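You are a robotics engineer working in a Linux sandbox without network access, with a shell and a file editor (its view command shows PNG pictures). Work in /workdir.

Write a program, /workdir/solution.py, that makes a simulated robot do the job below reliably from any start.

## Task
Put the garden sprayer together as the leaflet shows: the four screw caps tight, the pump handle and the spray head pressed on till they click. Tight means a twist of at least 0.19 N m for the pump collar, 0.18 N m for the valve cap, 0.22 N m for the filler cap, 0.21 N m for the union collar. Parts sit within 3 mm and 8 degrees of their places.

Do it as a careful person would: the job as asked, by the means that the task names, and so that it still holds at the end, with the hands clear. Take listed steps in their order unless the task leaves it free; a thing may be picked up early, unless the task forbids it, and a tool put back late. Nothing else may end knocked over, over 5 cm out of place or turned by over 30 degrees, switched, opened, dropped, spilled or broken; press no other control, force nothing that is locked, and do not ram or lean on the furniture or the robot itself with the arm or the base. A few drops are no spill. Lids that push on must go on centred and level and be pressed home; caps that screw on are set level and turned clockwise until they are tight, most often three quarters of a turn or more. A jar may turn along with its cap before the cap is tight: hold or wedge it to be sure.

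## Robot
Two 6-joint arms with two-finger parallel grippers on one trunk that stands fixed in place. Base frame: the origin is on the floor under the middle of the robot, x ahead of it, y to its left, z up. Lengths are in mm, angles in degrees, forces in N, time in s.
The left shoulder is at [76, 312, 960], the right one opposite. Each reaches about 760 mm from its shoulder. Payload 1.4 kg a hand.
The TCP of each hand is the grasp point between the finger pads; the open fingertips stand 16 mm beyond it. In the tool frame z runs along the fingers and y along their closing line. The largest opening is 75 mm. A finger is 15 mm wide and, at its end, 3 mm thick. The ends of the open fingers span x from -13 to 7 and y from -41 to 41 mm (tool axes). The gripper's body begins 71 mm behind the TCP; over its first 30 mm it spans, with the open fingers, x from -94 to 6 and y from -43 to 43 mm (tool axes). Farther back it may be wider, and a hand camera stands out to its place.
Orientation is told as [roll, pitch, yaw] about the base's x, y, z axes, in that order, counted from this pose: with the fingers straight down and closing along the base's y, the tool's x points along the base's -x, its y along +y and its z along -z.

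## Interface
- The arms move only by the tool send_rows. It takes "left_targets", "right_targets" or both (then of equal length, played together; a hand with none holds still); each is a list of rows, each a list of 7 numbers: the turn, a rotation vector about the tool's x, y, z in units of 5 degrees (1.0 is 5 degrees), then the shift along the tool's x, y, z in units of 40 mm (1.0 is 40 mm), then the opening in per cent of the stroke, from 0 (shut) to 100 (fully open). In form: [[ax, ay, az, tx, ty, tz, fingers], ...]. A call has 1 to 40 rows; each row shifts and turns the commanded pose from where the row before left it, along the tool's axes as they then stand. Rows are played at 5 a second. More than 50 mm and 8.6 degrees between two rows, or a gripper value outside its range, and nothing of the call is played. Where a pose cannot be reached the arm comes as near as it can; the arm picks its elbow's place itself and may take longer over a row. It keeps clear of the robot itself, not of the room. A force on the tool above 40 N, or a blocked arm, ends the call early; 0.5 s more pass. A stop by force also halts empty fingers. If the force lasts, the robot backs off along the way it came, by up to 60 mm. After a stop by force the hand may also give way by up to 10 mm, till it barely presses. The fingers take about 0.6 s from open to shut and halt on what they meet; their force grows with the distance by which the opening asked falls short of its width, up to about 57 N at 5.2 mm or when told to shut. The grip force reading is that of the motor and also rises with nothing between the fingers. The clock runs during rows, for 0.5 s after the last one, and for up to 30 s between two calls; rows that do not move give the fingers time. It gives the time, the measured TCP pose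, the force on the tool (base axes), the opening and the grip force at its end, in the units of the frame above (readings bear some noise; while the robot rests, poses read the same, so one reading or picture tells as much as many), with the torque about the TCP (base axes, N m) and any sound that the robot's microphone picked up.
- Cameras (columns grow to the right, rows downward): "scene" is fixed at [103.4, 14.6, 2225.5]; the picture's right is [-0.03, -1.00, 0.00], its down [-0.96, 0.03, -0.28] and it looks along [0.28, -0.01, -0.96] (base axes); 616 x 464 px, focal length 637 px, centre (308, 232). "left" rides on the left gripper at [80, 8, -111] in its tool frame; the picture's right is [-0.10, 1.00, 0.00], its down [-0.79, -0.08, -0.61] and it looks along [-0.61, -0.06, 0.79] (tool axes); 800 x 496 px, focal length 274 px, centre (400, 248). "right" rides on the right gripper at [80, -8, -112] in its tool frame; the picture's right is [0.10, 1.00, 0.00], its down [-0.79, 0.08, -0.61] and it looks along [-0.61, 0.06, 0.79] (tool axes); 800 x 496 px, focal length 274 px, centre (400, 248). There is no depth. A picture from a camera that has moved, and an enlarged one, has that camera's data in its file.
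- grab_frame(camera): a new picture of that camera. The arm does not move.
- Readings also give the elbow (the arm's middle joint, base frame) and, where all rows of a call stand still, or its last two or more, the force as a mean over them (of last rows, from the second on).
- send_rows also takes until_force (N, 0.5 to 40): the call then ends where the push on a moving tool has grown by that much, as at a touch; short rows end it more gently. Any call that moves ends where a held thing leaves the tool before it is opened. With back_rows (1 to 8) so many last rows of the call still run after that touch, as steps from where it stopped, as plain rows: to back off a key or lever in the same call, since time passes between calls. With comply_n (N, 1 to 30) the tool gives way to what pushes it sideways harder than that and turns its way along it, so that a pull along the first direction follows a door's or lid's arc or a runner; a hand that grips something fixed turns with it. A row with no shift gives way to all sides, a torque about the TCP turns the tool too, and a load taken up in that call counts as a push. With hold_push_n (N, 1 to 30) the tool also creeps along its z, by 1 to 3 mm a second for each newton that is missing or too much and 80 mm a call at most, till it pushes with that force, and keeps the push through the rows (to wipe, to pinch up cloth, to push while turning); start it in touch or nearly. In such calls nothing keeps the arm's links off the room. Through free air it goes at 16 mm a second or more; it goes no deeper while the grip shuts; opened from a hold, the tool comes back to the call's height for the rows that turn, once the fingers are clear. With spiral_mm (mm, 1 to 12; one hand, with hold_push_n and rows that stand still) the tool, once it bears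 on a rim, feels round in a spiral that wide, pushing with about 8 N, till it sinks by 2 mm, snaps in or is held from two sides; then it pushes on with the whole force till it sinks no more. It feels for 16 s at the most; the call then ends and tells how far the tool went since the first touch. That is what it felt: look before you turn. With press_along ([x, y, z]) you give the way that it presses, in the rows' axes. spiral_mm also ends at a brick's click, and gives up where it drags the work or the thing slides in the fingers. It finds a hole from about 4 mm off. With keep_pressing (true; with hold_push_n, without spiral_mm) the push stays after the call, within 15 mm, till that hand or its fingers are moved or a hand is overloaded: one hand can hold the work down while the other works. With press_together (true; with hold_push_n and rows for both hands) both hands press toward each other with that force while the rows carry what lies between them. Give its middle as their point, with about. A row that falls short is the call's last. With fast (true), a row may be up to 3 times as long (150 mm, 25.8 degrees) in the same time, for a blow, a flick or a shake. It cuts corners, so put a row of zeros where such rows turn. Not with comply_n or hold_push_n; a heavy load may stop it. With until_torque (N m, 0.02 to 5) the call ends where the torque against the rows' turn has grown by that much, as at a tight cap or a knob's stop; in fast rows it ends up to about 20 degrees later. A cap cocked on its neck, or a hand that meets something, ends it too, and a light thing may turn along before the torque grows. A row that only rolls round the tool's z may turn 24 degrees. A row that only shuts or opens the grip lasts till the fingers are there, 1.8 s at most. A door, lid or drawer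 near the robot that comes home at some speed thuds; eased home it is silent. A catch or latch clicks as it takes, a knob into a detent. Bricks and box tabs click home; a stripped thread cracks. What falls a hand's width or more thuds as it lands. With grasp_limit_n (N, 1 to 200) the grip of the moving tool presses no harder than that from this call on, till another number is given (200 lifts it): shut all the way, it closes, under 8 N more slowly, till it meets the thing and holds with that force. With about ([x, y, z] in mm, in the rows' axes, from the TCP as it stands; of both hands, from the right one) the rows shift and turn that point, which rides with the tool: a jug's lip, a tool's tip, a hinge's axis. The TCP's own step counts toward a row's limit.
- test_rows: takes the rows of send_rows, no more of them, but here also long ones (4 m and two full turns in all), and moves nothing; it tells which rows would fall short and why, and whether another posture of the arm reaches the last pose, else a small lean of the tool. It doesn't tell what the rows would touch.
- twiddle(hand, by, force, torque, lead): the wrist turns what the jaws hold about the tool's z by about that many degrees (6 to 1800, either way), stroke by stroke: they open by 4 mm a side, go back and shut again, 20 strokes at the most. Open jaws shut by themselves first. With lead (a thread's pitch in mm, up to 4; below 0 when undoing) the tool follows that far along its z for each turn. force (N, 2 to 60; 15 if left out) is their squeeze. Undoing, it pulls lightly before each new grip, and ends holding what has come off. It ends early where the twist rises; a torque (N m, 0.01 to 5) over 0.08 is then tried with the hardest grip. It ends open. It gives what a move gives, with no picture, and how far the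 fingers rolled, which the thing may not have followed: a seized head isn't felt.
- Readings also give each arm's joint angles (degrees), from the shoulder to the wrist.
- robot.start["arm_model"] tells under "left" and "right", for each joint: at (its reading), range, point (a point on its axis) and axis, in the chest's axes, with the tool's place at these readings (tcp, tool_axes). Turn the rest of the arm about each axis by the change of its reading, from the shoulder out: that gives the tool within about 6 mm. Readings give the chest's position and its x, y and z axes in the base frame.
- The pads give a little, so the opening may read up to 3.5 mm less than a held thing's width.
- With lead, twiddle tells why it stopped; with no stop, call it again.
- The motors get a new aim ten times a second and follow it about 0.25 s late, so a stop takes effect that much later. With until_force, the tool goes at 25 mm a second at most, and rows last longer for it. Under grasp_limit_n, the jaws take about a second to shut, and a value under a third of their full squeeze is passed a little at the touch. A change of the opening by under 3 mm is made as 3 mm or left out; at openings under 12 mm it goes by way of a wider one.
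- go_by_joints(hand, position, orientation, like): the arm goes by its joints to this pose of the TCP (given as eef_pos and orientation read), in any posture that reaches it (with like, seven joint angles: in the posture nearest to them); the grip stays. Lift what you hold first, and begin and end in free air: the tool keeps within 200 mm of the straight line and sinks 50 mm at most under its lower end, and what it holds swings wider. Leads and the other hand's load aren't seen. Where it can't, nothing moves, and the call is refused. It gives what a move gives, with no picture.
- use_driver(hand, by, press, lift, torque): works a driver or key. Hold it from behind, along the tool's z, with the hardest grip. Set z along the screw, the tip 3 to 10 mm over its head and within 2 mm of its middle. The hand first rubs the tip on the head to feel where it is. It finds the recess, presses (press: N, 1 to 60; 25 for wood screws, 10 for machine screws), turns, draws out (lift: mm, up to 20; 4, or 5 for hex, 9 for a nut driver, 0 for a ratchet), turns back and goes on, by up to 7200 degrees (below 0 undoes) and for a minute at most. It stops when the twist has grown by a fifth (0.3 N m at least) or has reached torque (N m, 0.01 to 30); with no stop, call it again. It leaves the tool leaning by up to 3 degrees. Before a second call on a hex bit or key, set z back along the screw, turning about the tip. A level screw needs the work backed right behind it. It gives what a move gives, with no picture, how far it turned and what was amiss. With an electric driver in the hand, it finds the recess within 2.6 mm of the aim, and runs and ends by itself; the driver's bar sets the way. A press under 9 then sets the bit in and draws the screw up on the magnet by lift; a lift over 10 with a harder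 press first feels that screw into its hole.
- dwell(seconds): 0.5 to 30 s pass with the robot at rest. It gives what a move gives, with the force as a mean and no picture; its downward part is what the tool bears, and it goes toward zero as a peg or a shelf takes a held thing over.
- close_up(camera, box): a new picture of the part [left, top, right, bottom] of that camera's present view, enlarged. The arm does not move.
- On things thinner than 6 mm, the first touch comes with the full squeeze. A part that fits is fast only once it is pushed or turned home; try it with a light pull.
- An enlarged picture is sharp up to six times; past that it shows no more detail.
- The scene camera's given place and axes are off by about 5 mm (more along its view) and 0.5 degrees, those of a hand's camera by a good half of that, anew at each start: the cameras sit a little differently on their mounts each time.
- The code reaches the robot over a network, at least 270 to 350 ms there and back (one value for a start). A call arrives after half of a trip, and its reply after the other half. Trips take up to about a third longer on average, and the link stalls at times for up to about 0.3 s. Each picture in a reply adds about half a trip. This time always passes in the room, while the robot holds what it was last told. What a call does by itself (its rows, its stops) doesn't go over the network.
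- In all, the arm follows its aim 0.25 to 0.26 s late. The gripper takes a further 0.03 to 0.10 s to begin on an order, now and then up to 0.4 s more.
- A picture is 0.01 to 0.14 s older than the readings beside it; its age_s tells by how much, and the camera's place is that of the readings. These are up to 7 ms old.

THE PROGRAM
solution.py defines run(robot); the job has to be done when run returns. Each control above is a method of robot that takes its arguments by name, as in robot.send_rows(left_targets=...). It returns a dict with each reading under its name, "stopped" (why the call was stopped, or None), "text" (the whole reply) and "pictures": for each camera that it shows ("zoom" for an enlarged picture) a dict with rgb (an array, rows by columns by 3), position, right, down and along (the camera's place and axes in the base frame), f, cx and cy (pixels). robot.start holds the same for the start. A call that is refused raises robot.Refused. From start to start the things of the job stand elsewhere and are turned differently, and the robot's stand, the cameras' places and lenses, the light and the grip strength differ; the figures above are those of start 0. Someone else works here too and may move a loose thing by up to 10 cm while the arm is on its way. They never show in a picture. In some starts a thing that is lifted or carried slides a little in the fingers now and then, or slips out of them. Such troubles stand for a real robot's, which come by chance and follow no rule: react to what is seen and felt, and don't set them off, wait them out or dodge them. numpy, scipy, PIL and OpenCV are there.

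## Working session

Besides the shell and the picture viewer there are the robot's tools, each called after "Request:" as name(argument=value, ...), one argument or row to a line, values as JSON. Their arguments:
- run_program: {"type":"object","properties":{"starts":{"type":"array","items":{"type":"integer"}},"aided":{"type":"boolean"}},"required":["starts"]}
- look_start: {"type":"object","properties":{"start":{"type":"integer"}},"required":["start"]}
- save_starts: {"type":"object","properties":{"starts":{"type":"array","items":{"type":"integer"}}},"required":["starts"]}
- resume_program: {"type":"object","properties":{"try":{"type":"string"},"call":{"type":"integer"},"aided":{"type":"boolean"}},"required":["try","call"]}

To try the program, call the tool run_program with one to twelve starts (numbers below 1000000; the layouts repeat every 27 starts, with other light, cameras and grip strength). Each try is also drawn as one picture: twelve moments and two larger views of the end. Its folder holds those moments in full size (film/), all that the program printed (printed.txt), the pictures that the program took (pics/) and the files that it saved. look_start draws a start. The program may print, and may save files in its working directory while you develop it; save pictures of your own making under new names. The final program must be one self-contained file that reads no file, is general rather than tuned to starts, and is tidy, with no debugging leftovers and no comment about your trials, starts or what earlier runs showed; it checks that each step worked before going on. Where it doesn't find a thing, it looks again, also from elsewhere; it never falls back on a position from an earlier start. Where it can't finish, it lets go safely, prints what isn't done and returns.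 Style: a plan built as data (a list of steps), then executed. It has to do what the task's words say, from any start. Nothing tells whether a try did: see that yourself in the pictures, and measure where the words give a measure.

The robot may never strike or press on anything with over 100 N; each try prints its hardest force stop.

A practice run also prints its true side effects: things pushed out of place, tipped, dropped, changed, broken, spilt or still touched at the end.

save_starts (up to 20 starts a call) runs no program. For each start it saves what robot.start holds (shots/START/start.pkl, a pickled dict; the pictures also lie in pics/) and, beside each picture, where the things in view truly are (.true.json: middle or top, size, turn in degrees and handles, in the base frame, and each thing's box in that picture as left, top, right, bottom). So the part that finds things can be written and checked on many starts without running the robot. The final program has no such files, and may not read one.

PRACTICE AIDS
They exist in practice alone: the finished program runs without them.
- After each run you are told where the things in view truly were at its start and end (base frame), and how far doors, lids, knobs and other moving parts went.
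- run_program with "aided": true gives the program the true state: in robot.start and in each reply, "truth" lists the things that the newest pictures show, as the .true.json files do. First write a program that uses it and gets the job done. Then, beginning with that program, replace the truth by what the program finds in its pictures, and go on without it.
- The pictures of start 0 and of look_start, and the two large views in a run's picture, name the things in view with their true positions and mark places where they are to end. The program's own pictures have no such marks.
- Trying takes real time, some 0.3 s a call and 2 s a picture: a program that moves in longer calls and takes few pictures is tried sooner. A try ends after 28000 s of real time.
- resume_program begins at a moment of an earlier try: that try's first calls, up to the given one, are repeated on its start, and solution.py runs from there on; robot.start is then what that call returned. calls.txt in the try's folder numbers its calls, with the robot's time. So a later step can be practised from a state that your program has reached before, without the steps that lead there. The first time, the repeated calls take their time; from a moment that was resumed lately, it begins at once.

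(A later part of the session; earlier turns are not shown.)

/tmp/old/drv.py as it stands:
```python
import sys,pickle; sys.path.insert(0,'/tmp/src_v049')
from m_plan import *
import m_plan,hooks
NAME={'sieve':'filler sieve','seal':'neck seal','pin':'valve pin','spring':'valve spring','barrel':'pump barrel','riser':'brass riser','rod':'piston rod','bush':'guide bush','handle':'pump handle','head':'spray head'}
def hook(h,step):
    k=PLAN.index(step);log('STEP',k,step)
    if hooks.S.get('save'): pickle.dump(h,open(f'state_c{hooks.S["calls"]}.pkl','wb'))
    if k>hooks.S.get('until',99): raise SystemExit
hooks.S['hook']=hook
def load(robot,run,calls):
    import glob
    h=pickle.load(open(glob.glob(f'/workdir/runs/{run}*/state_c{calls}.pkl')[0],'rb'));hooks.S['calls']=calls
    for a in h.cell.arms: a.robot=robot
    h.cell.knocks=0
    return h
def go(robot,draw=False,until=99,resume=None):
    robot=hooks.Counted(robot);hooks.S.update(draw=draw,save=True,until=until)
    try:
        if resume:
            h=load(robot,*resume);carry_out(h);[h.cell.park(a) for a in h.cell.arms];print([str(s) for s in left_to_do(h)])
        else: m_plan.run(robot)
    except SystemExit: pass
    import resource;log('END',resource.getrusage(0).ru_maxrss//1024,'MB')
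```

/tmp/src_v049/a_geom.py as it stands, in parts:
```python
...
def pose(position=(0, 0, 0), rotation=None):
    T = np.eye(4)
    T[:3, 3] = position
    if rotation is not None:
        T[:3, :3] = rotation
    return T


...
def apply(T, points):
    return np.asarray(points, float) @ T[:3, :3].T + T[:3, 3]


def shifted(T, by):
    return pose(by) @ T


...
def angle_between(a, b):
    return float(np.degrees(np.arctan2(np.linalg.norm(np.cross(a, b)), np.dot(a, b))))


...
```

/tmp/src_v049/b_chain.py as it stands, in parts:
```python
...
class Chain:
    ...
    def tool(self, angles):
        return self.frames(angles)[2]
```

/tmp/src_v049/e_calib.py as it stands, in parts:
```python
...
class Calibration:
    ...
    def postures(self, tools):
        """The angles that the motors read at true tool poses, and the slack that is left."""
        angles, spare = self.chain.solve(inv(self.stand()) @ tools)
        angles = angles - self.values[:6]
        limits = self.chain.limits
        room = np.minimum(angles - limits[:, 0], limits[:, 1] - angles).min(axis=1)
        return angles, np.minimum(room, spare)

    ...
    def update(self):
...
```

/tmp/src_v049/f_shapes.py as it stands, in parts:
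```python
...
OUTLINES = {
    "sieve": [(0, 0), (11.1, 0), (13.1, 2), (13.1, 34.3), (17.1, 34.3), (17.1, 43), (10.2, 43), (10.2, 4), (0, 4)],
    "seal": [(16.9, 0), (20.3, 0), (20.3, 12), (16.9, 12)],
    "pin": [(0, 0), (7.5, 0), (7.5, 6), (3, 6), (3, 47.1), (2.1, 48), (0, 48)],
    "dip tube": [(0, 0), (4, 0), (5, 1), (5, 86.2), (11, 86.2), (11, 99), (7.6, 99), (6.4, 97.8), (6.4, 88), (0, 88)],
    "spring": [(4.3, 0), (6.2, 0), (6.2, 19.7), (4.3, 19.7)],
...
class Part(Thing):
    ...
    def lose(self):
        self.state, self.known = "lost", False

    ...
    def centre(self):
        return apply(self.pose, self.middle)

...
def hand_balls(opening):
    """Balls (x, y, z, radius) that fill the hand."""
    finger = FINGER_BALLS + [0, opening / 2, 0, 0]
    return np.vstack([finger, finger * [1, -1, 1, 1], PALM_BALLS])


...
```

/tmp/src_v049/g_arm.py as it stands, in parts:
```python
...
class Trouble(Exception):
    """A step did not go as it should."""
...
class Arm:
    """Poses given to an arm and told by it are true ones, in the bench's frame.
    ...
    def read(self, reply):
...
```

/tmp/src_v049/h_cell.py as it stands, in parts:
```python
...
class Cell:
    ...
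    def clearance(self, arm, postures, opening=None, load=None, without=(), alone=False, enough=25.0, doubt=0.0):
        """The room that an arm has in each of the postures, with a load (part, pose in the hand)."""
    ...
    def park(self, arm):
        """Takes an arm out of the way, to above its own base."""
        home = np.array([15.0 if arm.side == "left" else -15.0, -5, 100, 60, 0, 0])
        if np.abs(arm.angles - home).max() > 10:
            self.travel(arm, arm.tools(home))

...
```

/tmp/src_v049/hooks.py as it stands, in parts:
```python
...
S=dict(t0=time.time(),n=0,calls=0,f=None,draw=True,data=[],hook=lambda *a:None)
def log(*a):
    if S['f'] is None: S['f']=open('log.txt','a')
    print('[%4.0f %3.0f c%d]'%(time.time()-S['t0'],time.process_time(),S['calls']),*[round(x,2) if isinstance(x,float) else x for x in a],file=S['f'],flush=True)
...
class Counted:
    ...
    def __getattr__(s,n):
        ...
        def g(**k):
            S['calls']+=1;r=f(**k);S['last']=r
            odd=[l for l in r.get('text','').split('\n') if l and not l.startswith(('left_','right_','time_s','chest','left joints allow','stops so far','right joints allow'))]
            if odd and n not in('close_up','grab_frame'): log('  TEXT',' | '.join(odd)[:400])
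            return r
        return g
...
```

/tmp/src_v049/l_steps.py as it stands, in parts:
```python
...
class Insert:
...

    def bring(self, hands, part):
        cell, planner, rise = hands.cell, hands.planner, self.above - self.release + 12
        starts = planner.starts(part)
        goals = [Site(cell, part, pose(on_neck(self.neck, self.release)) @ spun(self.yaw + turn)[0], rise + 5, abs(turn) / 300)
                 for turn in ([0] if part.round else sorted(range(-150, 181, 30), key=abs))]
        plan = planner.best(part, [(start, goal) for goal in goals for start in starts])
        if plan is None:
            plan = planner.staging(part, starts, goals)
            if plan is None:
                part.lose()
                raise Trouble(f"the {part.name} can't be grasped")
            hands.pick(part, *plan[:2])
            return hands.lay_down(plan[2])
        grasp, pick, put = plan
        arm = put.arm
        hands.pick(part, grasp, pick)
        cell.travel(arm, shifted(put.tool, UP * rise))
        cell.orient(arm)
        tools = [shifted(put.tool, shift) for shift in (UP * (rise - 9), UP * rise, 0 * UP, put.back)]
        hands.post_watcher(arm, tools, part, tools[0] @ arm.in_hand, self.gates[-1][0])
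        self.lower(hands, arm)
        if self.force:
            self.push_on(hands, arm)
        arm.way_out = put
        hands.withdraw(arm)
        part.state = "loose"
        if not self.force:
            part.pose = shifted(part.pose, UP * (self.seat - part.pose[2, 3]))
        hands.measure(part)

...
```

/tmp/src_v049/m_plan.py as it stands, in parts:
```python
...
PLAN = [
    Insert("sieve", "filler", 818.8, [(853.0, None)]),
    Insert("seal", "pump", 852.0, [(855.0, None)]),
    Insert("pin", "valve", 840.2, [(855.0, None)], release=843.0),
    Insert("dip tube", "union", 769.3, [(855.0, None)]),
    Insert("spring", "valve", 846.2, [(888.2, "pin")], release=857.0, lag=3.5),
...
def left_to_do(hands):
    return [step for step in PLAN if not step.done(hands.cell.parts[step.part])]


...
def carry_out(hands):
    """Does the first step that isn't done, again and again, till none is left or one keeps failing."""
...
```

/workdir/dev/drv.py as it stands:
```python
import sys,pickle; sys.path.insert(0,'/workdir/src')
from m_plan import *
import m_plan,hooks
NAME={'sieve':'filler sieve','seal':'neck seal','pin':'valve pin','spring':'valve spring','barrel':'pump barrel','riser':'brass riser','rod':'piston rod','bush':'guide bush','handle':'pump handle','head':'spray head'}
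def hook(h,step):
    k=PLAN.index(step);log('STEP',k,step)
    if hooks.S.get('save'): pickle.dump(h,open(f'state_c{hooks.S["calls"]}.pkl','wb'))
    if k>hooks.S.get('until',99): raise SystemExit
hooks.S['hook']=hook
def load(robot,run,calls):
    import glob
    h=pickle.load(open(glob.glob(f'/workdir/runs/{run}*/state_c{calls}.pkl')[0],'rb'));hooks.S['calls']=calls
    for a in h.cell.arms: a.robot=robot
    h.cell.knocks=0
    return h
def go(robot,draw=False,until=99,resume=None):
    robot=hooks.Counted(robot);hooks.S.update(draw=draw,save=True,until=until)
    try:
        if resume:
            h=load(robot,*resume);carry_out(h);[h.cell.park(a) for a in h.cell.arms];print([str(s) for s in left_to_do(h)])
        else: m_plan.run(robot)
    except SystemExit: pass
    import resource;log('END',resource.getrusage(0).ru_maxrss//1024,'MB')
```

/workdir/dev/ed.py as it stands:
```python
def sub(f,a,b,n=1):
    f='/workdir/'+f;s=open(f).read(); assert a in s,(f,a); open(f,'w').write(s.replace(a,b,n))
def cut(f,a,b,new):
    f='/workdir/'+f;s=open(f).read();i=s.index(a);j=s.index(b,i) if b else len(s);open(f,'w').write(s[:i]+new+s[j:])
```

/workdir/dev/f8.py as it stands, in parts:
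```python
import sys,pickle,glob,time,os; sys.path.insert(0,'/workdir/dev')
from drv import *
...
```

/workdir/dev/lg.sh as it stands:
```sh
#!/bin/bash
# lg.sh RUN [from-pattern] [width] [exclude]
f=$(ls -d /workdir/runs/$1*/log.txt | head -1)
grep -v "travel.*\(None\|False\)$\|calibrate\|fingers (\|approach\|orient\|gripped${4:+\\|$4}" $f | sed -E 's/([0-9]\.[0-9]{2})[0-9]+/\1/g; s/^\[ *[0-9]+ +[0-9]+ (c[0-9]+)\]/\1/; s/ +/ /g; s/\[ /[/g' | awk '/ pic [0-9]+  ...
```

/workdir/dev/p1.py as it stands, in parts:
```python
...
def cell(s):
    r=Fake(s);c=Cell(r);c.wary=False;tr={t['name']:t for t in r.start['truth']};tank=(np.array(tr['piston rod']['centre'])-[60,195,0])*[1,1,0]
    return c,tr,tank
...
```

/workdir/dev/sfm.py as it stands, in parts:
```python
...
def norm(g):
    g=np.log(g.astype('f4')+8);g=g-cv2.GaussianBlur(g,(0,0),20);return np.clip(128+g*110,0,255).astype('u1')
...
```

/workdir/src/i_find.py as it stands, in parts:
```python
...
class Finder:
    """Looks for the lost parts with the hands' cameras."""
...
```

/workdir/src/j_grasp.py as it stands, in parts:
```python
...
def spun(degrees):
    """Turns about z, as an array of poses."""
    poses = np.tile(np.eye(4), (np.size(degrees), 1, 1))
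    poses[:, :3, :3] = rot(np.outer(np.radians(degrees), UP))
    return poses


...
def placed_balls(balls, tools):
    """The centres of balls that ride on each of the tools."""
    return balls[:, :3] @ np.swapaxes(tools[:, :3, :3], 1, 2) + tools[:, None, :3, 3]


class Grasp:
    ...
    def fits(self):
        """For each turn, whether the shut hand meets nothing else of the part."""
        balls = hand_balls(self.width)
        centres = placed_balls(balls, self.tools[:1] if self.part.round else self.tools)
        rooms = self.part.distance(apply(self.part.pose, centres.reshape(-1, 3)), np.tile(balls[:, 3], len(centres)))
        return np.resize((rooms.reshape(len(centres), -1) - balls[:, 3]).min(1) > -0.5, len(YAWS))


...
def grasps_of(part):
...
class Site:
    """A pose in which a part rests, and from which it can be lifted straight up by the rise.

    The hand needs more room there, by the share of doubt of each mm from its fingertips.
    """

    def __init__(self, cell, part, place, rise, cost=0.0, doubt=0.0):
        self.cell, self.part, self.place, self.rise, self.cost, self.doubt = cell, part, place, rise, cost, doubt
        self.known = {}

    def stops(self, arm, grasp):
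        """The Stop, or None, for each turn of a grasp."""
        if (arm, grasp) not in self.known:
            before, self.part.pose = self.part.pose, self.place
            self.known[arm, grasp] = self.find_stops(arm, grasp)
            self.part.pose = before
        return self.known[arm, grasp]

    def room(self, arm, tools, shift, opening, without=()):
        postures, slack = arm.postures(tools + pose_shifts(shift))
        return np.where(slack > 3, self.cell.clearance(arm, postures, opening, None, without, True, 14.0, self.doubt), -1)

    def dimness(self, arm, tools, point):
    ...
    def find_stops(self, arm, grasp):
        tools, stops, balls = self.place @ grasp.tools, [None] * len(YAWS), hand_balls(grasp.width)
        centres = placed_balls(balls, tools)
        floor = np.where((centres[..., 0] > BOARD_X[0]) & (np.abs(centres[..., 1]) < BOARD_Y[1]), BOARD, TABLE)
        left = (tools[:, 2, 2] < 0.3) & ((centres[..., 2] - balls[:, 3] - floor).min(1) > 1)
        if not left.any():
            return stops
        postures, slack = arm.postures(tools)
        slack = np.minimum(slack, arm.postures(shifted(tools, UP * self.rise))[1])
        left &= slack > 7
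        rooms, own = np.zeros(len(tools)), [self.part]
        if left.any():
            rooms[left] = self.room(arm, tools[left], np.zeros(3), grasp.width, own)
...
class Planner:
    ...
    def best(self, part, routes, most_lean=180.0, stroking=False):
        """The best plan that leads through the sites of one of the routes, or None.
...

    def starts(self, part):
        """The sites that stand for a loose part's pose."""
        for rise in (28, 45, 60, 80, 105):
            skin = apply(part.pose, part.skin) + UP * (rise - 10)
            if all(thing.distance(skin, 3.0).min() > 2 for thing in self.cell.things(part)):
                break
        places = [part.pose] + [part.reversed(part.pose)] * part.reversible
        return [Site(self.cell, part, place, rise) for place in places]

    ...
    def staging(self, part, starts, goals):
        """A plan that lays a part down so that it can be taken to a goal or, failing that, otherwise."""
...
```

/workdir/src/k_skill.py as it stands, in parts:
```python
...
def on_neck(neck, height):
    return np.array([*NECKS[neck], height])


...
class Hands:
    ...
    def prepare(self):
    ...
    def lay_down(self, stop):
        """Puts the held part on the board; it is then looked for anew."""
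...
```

```bash
cd /workdir; dev/lg.sh 049_start207 'STEP 4' 150 'orient|approach' | head -40
```

```text
c218 STEP 4 fit the spring
c218 TROUBLE fit the spring : the spring can't be grasped
c220 STEP 4 fit the spring #69
c222 inspect spring [54. 327. 755.87]
c228 finding spring [54.7 327.98 759.89] 33.22 [8.98 0.55 0.51 41.88] True #71
c228 TROUBLE fit the spring : the spring can't be grasped
c230 STEP 4 fit the spring #73
c231 inspect spring [54. 327. 755.87]
c237 finding spring [54.61 328.9 760.31] 33.66 [7.87 0.51 0.5 38.9 ] True #75
c237 spring left (1.0, 6.2, 60, 23.2, 11, 4.5) 2.35 28 [11.68 74.78 23.4 67.6 -41.02 102.63]
c242 look spring (0.76, 107) [3.03 -1.15 1.67] 4.08 nudge (3.47, 0.47) #77
c242 TROUBLE fit the spring : the left arm can't reach that far
c245 STEP 4 fit the spring #79
c245 spring left (1.0, 6.2, 50, 8.7, 16, 9.5) 1.72 28 [10.02 66.3 43.05 46.3 -33.02 92.24]
c248 look spring (0.84, 109) [-2.48 -1.21 -0.28] 1.21 nudge (1.93, 0.18) #81
c250 look spring (0.72, 111) [-0.08 0.21 -0.46] 0.18 nudge (1.91, 0.20) #82
c250 at grasp [-0.75 0.63 0.21 -0.22 0.11 -0.17]
c254 BENCH? (0.15, 610) [-13.74 5.59 0. ] (14.83, 2.31)
c258 sight (0.75, 64) (0.93, 86) off [2.97 1.63 905.71] guide [0.02 0.04] lean [1.83 2.55] F [-4.3 2.3 -0.1] hand [7.88 -0.37 20.44] #85
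c264 sight (0.65, 72) (0.93, 98) off [-0.28 -1.84 892.54] guide [-0.1 0.06] lean [-0. -3.11] F [-1.5 0.1 0.9] hand [8.78 -0.72 20.09] #86
c267 sight (0.61, 62) (0.92, 98) off [0.75 -0.66 891.64] guide [-0.11 0.05] lean [-0.55 -0.18] F [0.2 0.2 0.4] hand [8.94 -0.53 20.16] #87
c273 sight (0.57, 61) (0.94, 100) off [-1.18 1.46 890.34] guide [-0.06 0.01] lean [-0.82 -0.22] F [-0.6 -0.1 1.1] hand [8.98 -0.34 20.25] #88
c279 sight (0.63, 58) (0.93, 96) off [1.51 0.07 893.45] guide [-0.04 -0.02] lean [1.08 3.12] F [0.1 0.1 0.8] hand [7.92 -0.32 20.15] #89
c282 sight (0.69, 68) None off [-0.52 0.78 881.18] guide None lean [0.72 0.12] F [-5.5 1.8 -0.8] hand [8.05 -0.11 20.24] #90
c283 sink 875.18 [1.07 0.59 -0.06] [1.1 0. 0.5]
c284 sink 866.78 [-0.35 0.81 -1.62] [-4.6 1.6 0.4]
c285 sink 856.7 [-0.08 1.16 -1.9 ] [-2.1 0.8 0.1]
c289 unsteady (2.49, 0.25)
c291 measure spring (0.66, 60) [0.53 -0.31 846.26] 2.41 -169.1 #91
c291 STEP 5 fit the barrel
c291 barrel left (1.0, 22.9, 60, 90.8, 8, 9.0) 0.51 45 [-1.81 45.77 75.2 2.88 1.04 0.66]
c296 look barrel (0.96, 123) [-1.02 0.28 0.36] 0.28 nudge (1.85, 0.23) #93
c299 look barrel (0.99, 104) [0.22 -0.3 -0.42] 0.32 nudge (1.85, 0.21) #94
c300 at grasp [-0.26 1. -0.18 0.07 -0.14 0.03]
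c308 sight (0.84, 234) (0.82, 74) off [-1.85 2.37 875.35] guide [0.54 -0.86] lean [-0.55 -0.65] F [-4.3 2.4 -1.6] hand [79.6 -0.17 52.7 ] #97
c314 sight (0.83, 254) (0.81, 75) off [-0.42 -0.73 865.63] guide [0.58 -0.89] lean [0.07 -0.03] F [-0.1 -1.1 1.1] hand [79.58 -0.13 52.66] #98
c317 sight (0.82, 247) (0.77, 76) off [0.73 -1.36 868.07] guide [0.56 -0.77] lean [0.23 0.11] F [-0.2 -0.6 0.6] hand [79.63 -0.19 52.64] #99
c320 sight (0.81, 221) None off [0.41 -1.06 858.88] guide None lean [-0.04 -0.07] F [-2.8 1.5 1. ] hand [79.66 -0.07 52.48] #100
c323 sight (0.77, 236) None off [-0.27 -0.64 847.04] guide None lean [-0.12 -0.24] F [-0.5 0.3 1.1] hand [79.68 -0.03 52.59] #101
c324 sink 841.04 [-0.23 -0.37 0.38] [0.3 -0.3 1.7]
```

```bash
cd /workdir; cat src/b_chain.py | sed -n 30,90p; grep -n "def postures" -A14 src/e_calib.py; ls runs/049_start207/*.pkl | head -12
```

```text
        signs = np.sign(np.sum(self.frames(angles)[1] * axes, axis=1))
        span = np.array(model["range"])[self.JOINTS] - np.array(model["at"])[self.JOINTS, None]
        self.limits = np.sort(angles[:, None] + signs[:, None] * span, axis=1)

    def solve(self, tools):
        """Angles for an array of tool poses, and by how many mm the arm is short of stretched."""
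        R, z = tools[:, :3, :3], tools[:, :3, 2]
        wrist = tools[:, :3, 3] - R @ self.hand - self.base
        heading = np.arctan2(wrist[:, 1], wrist[:, 0])
        out = np.stack([np.cos(heading), np.sin(heading), 0 * heading], 1)
        side = np.stack([-out[:, 1], out[:, 0], 0 * heading], 1)
        pitch = np.arctan2(np.sum(z * out, 1), z[:, 2]) % (2 * np.pi)
        yaw = np.arcsin(np.clip(np.sum(z * side, 1), -1, 1))
        ahead = out * np.cos(pitch)[:, None] - UP * np.sin(pitch)[:, None]
        roll = np.arctan2(-np.sum(ahead * R[:, :, 1], 1), np.sum(ahead * R[:, :, 0], 1))
        r = np.hypot(wrist[:, 0], wrist[:, 1]) - self.shoulder - self.neck * np.sin(pitch)
        h = wrist[:, 2] - self.neck * np.cos(pitch)
        far = np.hypot(r, h)
        cosine = (far ** 2 - self.upper ** 2 - self.fore ** 2) / (2 * self.upper * self.fore)
        elbow = np.arccos(np.clip(cosine, -1, 1))
        lean = np.arctan2(r, h) - np.arctan2(self.fore * np.sin(elbow),
                                             self.upper + self.fore * np.cos(elbow))
        angles = np.stack([heading, lean, elbow, pitch - lean - elbow, yaw, roll], 1)
        return np.degrees(angles), self.upper + self.fore - far

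    def slack(self, tools):
        """How far each pose is from the nearest limit of the arm, in degrees or mm."""
        angles, spare = self.solve(tools)
        room = np.minimum(angles - self.limits[:, 0], self.limits[:, 1] - angles).min(axis=1)
        return np.minimum(room, spare)

    def angles(self, tool):
        return self.solve(tool[None])[0][0]

    def frames(self, angles):
        """Joint points, joint axes and the tool pose; angles may be an array of postures."""
        q = np.radians(np.asarray(angles, float))
        heading, yaw, roll = q[..., 0, None], q[..., 4, None], q[..., 5, None]
        zero = 0 * heading
        out = np.concatenate([np.cos(heading), np.sin(heading), zero], -1)
        side = np.concatenate([-np.sin(heading), np.cos(heading), zero], -1)
        leans = np.cumsum(q[..., 1:4], -1)[..., None]
        links = out[..., None, :] * np.sin(leans) + UP * np.cos(leans)
        base = self.base + zero
        shoulder = base + self.shoulder * out
        elbow = shoulder + self.upper * links[..., 0, :]
        bend = elbow + self.fore * links[..., 1, :]
        wrist = bend + self.neck * links[..., 2, :]
        ahead = np.cross(side, links[..., 2, :])
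        z = links[..., 2, :] * np.cos(yaw) + side * np.sin(yaw)
        x = ahead * np.cos(roll) + np.cross(z, ahead) * np.sin(roll)
        tool = np.zeros(q.shape[:-1] + (4, 4))
        tool[..., :3, :3] = np.stack([x, np.cross(z, x), z], -1)
        tool[..., :3, 3] = wrist + tool[..., :3, :3] @ self.hand
        tool[..., 3, 3] = 1
        points = np.stack([base, shoulder, elbow, bend, wrist, wrist], -2)
        axes = np.stack([UP + zero, side, side, side, -ahead, z], -2)
        return points, axes, tool

    def tool(self, angles):
        return self.frames(angles)[2]
47:    def postures(self, tools):
48-        """The angles that the motors read at true tool poses, and the slack that is left."""
49-        angles, spare = self.chain.solve(inv(self.stand()) @ tools)
50-        angles = angles - self.values[:6]
51-        limits = self.chain.limits
52-        room = np.minimum(angles - limits[:, 0], limits[:, 1] - angles).min(axis=1)
53-        return angles, np.minimum(room, spare)
54-
55-    def linearised(self, place):
56-        now = place(self.values)
57-        return now, np.stack([twist_between(now, place(self.values + 0.01 * way)) / 0.01
58-                              for way in np.eye(15)], -1)
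59-
60-    def doubt(self, angles):
61-        """The ways in which the camera may be off at a posture."""
runs/049_start207/state_c1041.pkl
runs/049_start207/state_c1071.pkl
runs/049_start207/state_c114.pkl
runs/049_start207/state_c154.pkl
runs/049_start207/state_c185.pkl
runs/049_start207/state_c218.pkl
runs/049_start207/state_c220.pkl
runs/049_start207/state_c230.pkl
runs/049_start207/state_c245.pkl
runs/049_start207/state_c291.pkl
runs/049_start207/state_c332.pkl
runs/049_start207/state_c360.pkl
```

```bash
cd /workdir; cat > dev/g1.py <<'E'
import sys,pickle,glob,time,os; sys.path.insert(0,'/workdir/dev')
from drv import *
os.chdir('/tmp')
for c in (218,230,245):
    h=pickle.load(open(f'/workdir/runs/049_start207/state_c{c}.pkl','rb'));p=h.cell.parts['spring'];p.state='loose'
    print(c,p.centre,p.axis,apply(p.pose,p.skin)[:,2].min(),[(q.name,q.centre.round()) for q in h.cell.parts.values() if q is not p and np.linalg.norm(q.centre-p.centre)<140])
    sites=h.planner.starts(p);n=0;res=[]
    for g in grasps_of(p):
        for s in sites:
            for st in s.stops(h.cell.arms[0],g):
                if st: res.append((round(st.cost,2),g.label,sites.index(s),h.cell.arms[0].postures(st.tool[None])[1].round()))
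    print(len(res),sorted(res,key=lambda r:r[0])[:4])
E
python dev/g1.py
```

```text
218 [ 53.2  328.28 760.55] [-0.35 -0.41  0.85] 748.9750234489327 [('barrel', array([ 60., 265., 809.])), ('pump collar', array([-73., 334., 779.]))]
0 []
230 [ 54.7  327.98 759.89] [-0.39 -0.39  0.84] 748.2892950230121 [('barrel', array([ 60., 265., 809.])), ('pump collar', array([-73., 334., 779.]))]
0 []
245 [ 57.35 328.03 761.97] [-0.4  -0.39  0.83] 750.3913864369495 [('barrel', array([ 60., 265., 809.])), ('pump collar', array([-73., 334., 779.]))]
1 [(1.72, (1.0, 6.2, 50, 8.7, 16, 9.5), 0, array([26.]))]
```

```bash
cd /workdir; cat > dev/g2.py <<'E'
import sys,pickle,glob,time,os; sys.path.insert(0,'/workdir/dev')
from drv import *
os.chdir('/tmp')
h=pickle.load(open(f'/workdir/runs/049_start207/state_c230.pkl','rb'));p=h.cell.parts['spring'];p.state='loose';arm=h.cell.arms[0]
rows=[]
for s in h.planner.starts(p):
    p.pose=s.place
    for g in grasps_of(p):
        tools,balls=s.place@g.tools,hand_balls(g.width);c=placed_balls(balls,tools)
        floor=np.where((c[...,0]>BOARD_X[0])&(np.abs(c[...,1])<BOARD_Y[1]),BOARD,TABLE)
        fl=(c[...,2]-balls[:,3]-floor).min(1)
        post,slack=arm.postures(tools);s2=arm.postures(shifted(tools,UP*s.rise))[1]
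        ok=(tools[:,2,2]<.3)&(fl>-1)&(np.minimum(slack,s2)>0)
        if ok.any():
            r0=h.cell.clearance(arm,post[ok],g.width,None,[p],True,14.);r1=h.cell.clearance(arm,post[ok],g.width+7,None,[],True,14.)
            for i,a,b in zip(np.nonzero(ok)[0],r0,r1):
                if min(a,b)>-0.5: rows.append((round(min(a,b,fl[i]),1),g.label,round(g.cost,2),i,round(fl[i],1),round(slack[i]),round(s2[i]),round(a,1),round(b,1),g.fits[i],post[i].round()))
print(len(rows))
for r in sorted(rows,key=lambda r:-r[0])[:22]: print(r)
print(arm.chain.limits)
E
python dev/g2.py
```

```text
11
(1.0, (1.0, 6.2, 50, 8.7, 16, 9.5), 1.4, 14, 2.5, 18, 15, 2.5, 1.0, True, array([ 10.,  71.,  31.,  60., -32., 100.]))
(0.8, (1.0, 6.2, 50, 12.7, 16, 5.5), 1.71, 14, 5.8, 18, 17, 1.6, 0.8, True, array([ 10.,  70.,  33.,  60., -32., 100.]))
(0.8, (1.0, 6.2, 60, 23.2, 11, 4.5), 1.8, 14, 2.3, 9, 7, 1.3, 0.8, True, array([ 12.,  75.,  23.,  68., -43., 104.]))
(0.2, (1.0, 6.2, 60, 12.7, 16, 5.0), 1.92, 15, 4.1, 26, 26, 0.2, 0.2, True, array([ 13.,  66.,  47.,  43., -44.,  92.]))
(0.1, (1.0, 6.2, 60, 17.7, 13.5, 5.0), 1.8, 14, 7.3, 7, 5, 0.6, 0.1, True, array([ 13.,  77.,  20.,  70., -43., 104.]))
(-0.0, (1.0, 6.2, 50, 8.7, 16, 9.5), 1.4, 15, 1.7, 29, 29, 1.2, -0.0, True, array([ 10.,  64.,  50.,  40., -33.,  89.]))
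(-0.2, (1.0, 6.2, 60, 17.7, 13.5, 5.0), 1.8, 15, 1.5, 26, 26, 0.6, -0.2, True, array([ 13.,  65.,  48.,  42., -44.,  92.]))
(-0.3, (1.0, 6.2, 50, 12.7, 13.5, 9.5), 1.16, 14, 3.8, 18, 16, 0.3, -0.3, True, array([ 10.,  71.,  32.,  60., -32., 100.]))
(-0.3, (1.0, 6.2, 50, 12.7, 16, 5.5), 1.71, 15, 5.0, 29, 29, 0.4, -0.3, True, array([ 10.,  63.,  51.,  40., -33.,  89.]))
(-0.4, (1.0, 6.2, 60, 21.7, 11, 6.0), 1.47, 14, 3.2, 8, 6, 1.1, -0.4, True, array([ 12.,  76.,  22.,  69., -43., 104.]))
(-0.4, (1.0, 6.2, -45, 8.7, 16, 8.5), 1.99, 33, 2.8, 23, 22, 0.2, -0.4, True, array([ 17.,  74.,  35.,  48., -30., -84.]))
[[-173.01  147.99]
 [ -88.01  117.99]
 [ -11.75  161.25]
 [ -74.25  101.75]
 [ -88.     88.  ]
 [-118.    118.  ]]
```

```bash
cd /workdir/dev; cat > /tmp/e4.py <<'E'
from ed import sub,cut
sub('src/j_grasp.py','''    The hand needs more room there, by the share of doubt of each mm from its fingertips.
    """

    def __init__(self, cell, part, place, rise, cost=0.0, doubt=0.0):
        self.cell, self.part, self.place, self.rise, self.cost, self.doubt = cell, part, place, rise, cost, doubt
        self.known = {}
''','''    The hand needs more room there, by the share of doubt of each mm from its fingertips, and less
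    by the leeway.
    """

    def __init__(self, cell, part, place, rise, cost=0.0, doubt=0.0, leeway=0.0):
        self.cell, self.part, self.place, self.rise, self.cost = cell, part, place, rise, cost
        self.doubt, self.leeway, self.known = doubt, leeway, {}
''')
sub('src/j_grasp.py','''        return np.where(slack > 3, self.cell.clearance(arm, postures, opening, None, without, True, 14.0, self.doubt), -1)
''','''        rooms = self.cell.clearance(arm, postures, opening, None, without, True, 14.0, self.doubt)
        return np.where(slack > 3, rooms + self.leeway, -1)
''')
sub('src/j_grasp.py','''- floor).min(1) > 1)''','''- floor).min(1) > 1 - self.leeway)''')
sub('src/j_grasp.py','''    def starts(self, part):''','''    def starts(self, part, leeway):''')
sub('src/j_grasp.py','''[Site(self.cell, part, place, rise) for place in places]''','''[Site(self.cell, part, place, rise, leeway=leeway) for place in places]''')
cut('src/l_steps.py','    def bring(self','        arm = put.arm','''    def plan(self, planner, part, goals):
        """A plan that takes the part to one of the goals or else to a better place on the board."""
        for leeway in (0.0, 1.2):
            starts = planner.starts(part, leeway)
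            plan = (planner.best(part, [(start, goal) for goal in goals for start in starts])
                    or planner.staging(part, starts, goals))
            if plan:
                return plan
        part.lose()
        raise Trouble(f"the {part.name} can't be grasped")

    def bring(self, hands, part):
        cell, rise = hands.cell, self.above - self.release + 12
        goals = [Site(cell, part, pose(on_neck(self.neck, self.release)) @ spun(self.yaw + turn)[0], rise + 5, abs(turn) / 300)
                 for turn in ([0] if part.round else sorted(range(-150, 181, 30), key=abs))]
        grasp, pick, put = self.plan(hands.planner, part, goals)
''')
sub('src/l_steps.py','''        hands.pick(part, grasp, pick)
        cell.travel''','''        hands.pick(part, grasp, pick)
        if put.site not in goals:
            return hands.lay_down(put)
        cell.travel''')
E
PYTHONPATH=. python /tmp/e4.py; cd ..; grep -n "starts(" src/*.py; sed -n '/def plan(self, planner/,/def push_on/p' src/l_steps.py; grep -H "slipped" runs/0[3-4]*/printed.txt | cut -c6-100; ls -d runs/0[3-4]* | wc -l
```

```text
src/j_grasp.py:203:    def starts(self, part, leeway):
src/l_steps.py:50:            starts = planner.starts(part, leeway)
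    def plan(self, planner, part, goals):
        """A plan that takes the part to one of the goals or else to a better place on the board."""
        for leeway in (0.0, 1.2):
            starts = planner.starts(part, leeway)
            plan = (planner.best(part, [(start, goal) for goal in goals for start in starts])
                    or planner.staging(part, starts, goals))
            if plan:
                return plan
        part.lose()
        raise Trouble(f"the {part.name} can't be grasped")

    def bring(self, hands, part):
        cell, rise = hands.cell, self.above - self.release + 12
        goals = [Site(cell, part, pose(on_neck(self.neck, self.release)) @ spun(self.yaw + turn)[0], rise + 5, abs(turn) / 300)
                 for turn in ([0] if part.round else sorted(range(-150, 181, 30), key=abs))]
        grasp, pick, put = self.plan(hands.planner, part, goals)
        arm = put.arm
        hands.pick(part, grasp, pick)
        if put.site not in goals:
            return hands.lay_down(put)
        cell.travel(arm, shifted(put.tool, UP * rise))
        cell.orient(arm)
        tools = [shifted(put.tool, shift) for shift in (UP * (rise - 9), UP * rise, 0 * UP, put.back)]
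        hands.post_watcher(arm, tools, part, tools[0] @ arm.in_hand, self.gates[-1][0])
        self.lower(hands, arm)
        if self.force:
            self.push_on(hands, arm)
        arm.way_out = put
        hands.withdraw(arm)
        part.state = "loose"
        if not self.force:
            part.pose = shifted(part.pose, UP * (self.seat - part.pose[2, 3]))
        hands.measure(part)

    def push_on(self, hands, arm):
031_start116/printed.txt:the bush has slipped out of the fingers
034_start154/printed.txt:fit the valve cap: the valve cap has slipped out of the fingers
038_start176/printed.txt:fit the sieve: the sieve has slipped out of the fingers
038_start182/printed.txt:fit the spring: the spring has slipped out of the fingers
038_start184/printed.txt:fit the seal: the seal has slipped out of the fingers
038_start187/printed.txt:fit the seal: the seal has slipped out of the fingers
038_start187/printed.txt:fit the seal: the seal has slipped out of the fingers
038_start187/printed.txt:fit the seal: the seal has slipped out of the fingers
039_start189/printed.txt:fit the head: the head has slipped out of the fingers
040_start187/printed.txt:fit the seal: the seal has slipped out of the fingers
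040_start187/printed.txt:fit the seal: the seal has slipped out of the fingers
040_start187/printed.txt:fit the seal: the seal has slipped out of the fingers
040_start187/printed.txt:fit the seal: the seal has slipped out of the fingers
040_start187/printed.txt:fit the seal: the seal has slipped out of the fingers
040_start187/printed.txt:fit the seal: the seal has slipped out of the fingers
040_start187/printed.txt:fit the seal: the seal has slipped out of the fingers
040_start187/printed.txt:fit the seal: the seal has slipped out of the fingers
040_start187/printed.txt:fit the seal: the seal has slipped out of the fingers
043_start187/printed.txt:fit the seal: the seal has slipped out of the fingers
043_start187/printed.txt:fit the seal: the seal has slipped out of the fingers
048_start195/printed.txt:fit the spring: the spring has slipped out of the fingers
048_start198/printed.txt:fit the bush: the bush has slipped out of the fingers
049_start202/printed.txt:fit the dip tube: the dip tube has slipped out of the fingers
049_start214/printed.txt:fit the bush: the bush has slipped out of the fingers
60
```

```bash
cd /workdir; cat > dev/drop.py <<'E'
"""Practice only: lets each part fall once while it is carried, to exercise the recovery."""
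from drv import *
import g_arm, i_find, os
def go_drop(robot,skip_fasten=True,resume=None,chance=1.0):
    robot=hooks.Counted(robot);hooks.S.update(draw=True,save=True,until=99)
    rnd=np.random.default_rng(sum(map(ord,os.getcwd()))*7+int(os.getcwd().split('start')[-1]))
    budget={n:(rnd.uniform(6,70) if rnd.random()<chance else 1e9) for n in OUTLINES}
    if resume: budget=dict.fromkeys(OUTLINES,1e9)
    play=g_arm.Arm.play
    def dropping(self,postures,openings=None,**k):
        if self.load and any(p is not None for p in postures) and not self.way_out:
            n=self.load.name
            if budget[n]<len(postures):
                cut=max(int(budget[n]),1);budget[n]=1e9
                play(self,postures[:cut],openings and openings[:cut],**k)
                log('DROP',n,self.load.centre)
                w=min((self.grasp.width if self.load.soft else self.opening)+9,75)
                play(self,[None]*2,[w]*2)
                return play(self,[None]*3,[0]*3,grasp_limit_n=30)
            budget[n]-=len(postures)
        return play(self,postures,openings,**k)
    g_arm.Arm.play=dropping
    search=i_find.Finder.search
    def searching(self,wanted,views=()):
        search(self,wanted,views)
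        if len(wanted)==1:
            p=wanted[0];t=hooks.S.get('truth',{}).get(NAME.get(p.name,p.name))
            log('FOUND' if p.state!='lost' else 'NOTFOUND',p.name,p.centre,angle_between(p.axis,UP),'truth',t and (np.array(t['centre'])-hooks.S['tank'],t['tilt']))
    i_find.Finder.search=searching
    t=robot.start.get('truth')
    if t:
        t={x['name']:x for x in t} if isinstance(t,list) else t
        hooks.S['truth']=dict(t)
    if resume: h=load(robot,*resume)
    else:
        h=Hands(robot)
        for step in PLAN:
            if isinstance(step,Insert):
                part=h.cell.parts[step.part];part.home,part.clear_height=pose(on_neck(step.neck,step.seat)),step.above
    hooks.S['tank']=-h.cell.surroundings.solids[0].points.max(0)*[1,0,0]+[170,0,0] if False else np.array([*h.cell.origin[:2],0]) if hasattr(h.cell,'origin') else 0
    if t and 'piston rod' in t and not resume: hooks.S['tank']=(np.array(t['piston rod']['centre'])-[60,195,0])*[1,1,0]
    if not resume: h.prepare()
    if skip_fasten: PLAN[:]=[s for s in PLAN if isinstance(s,Insert)]
    while left_to_do(h):
        carry_out(h)
        left=left_to_do(h)
        if not left or any(a.load for a in h.cell.arms): break
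        log('GIVEUP',left[0]);print('GIVEUP',left[0]);h.cell.knocks=0
        PLAN[:]=[s for s in PLAN if s.neck!=left[0].neck]
    for a in h.cell.arms: h.cell.park(a)
    log('END')
E
python - <<'E'
s=open('/workdir/src/hooks.py').read()
s=s.replace("S['last']=r\n","S['last']=r\n            t=r.get('truth')\n            if t and 'truth' in S: S['truth'].update({x['name']:x for x in t} if isinstance(t,list) else t)\n")
open('/workdir/src/hooks.py','w').write(s)
s=open('/workdir/dev/drop.py').read()
i=s.index("    hooks.S['tank']=-h");j=s.index("    if t and 'piston rod'")
open('/workdir/dev/drop.py','w').write(s[:i]+"    hooks.S['tank']=0\n"+s[j:])
E
cat > solution.py <<'E'
import sys; sys.path.insert(0,'/workdir/dev')
from drop import go_drop
def run(robot): go_drop(robot)
E
rm -rf runs/0[0-4]*/pics
```

```text
(no output)
```

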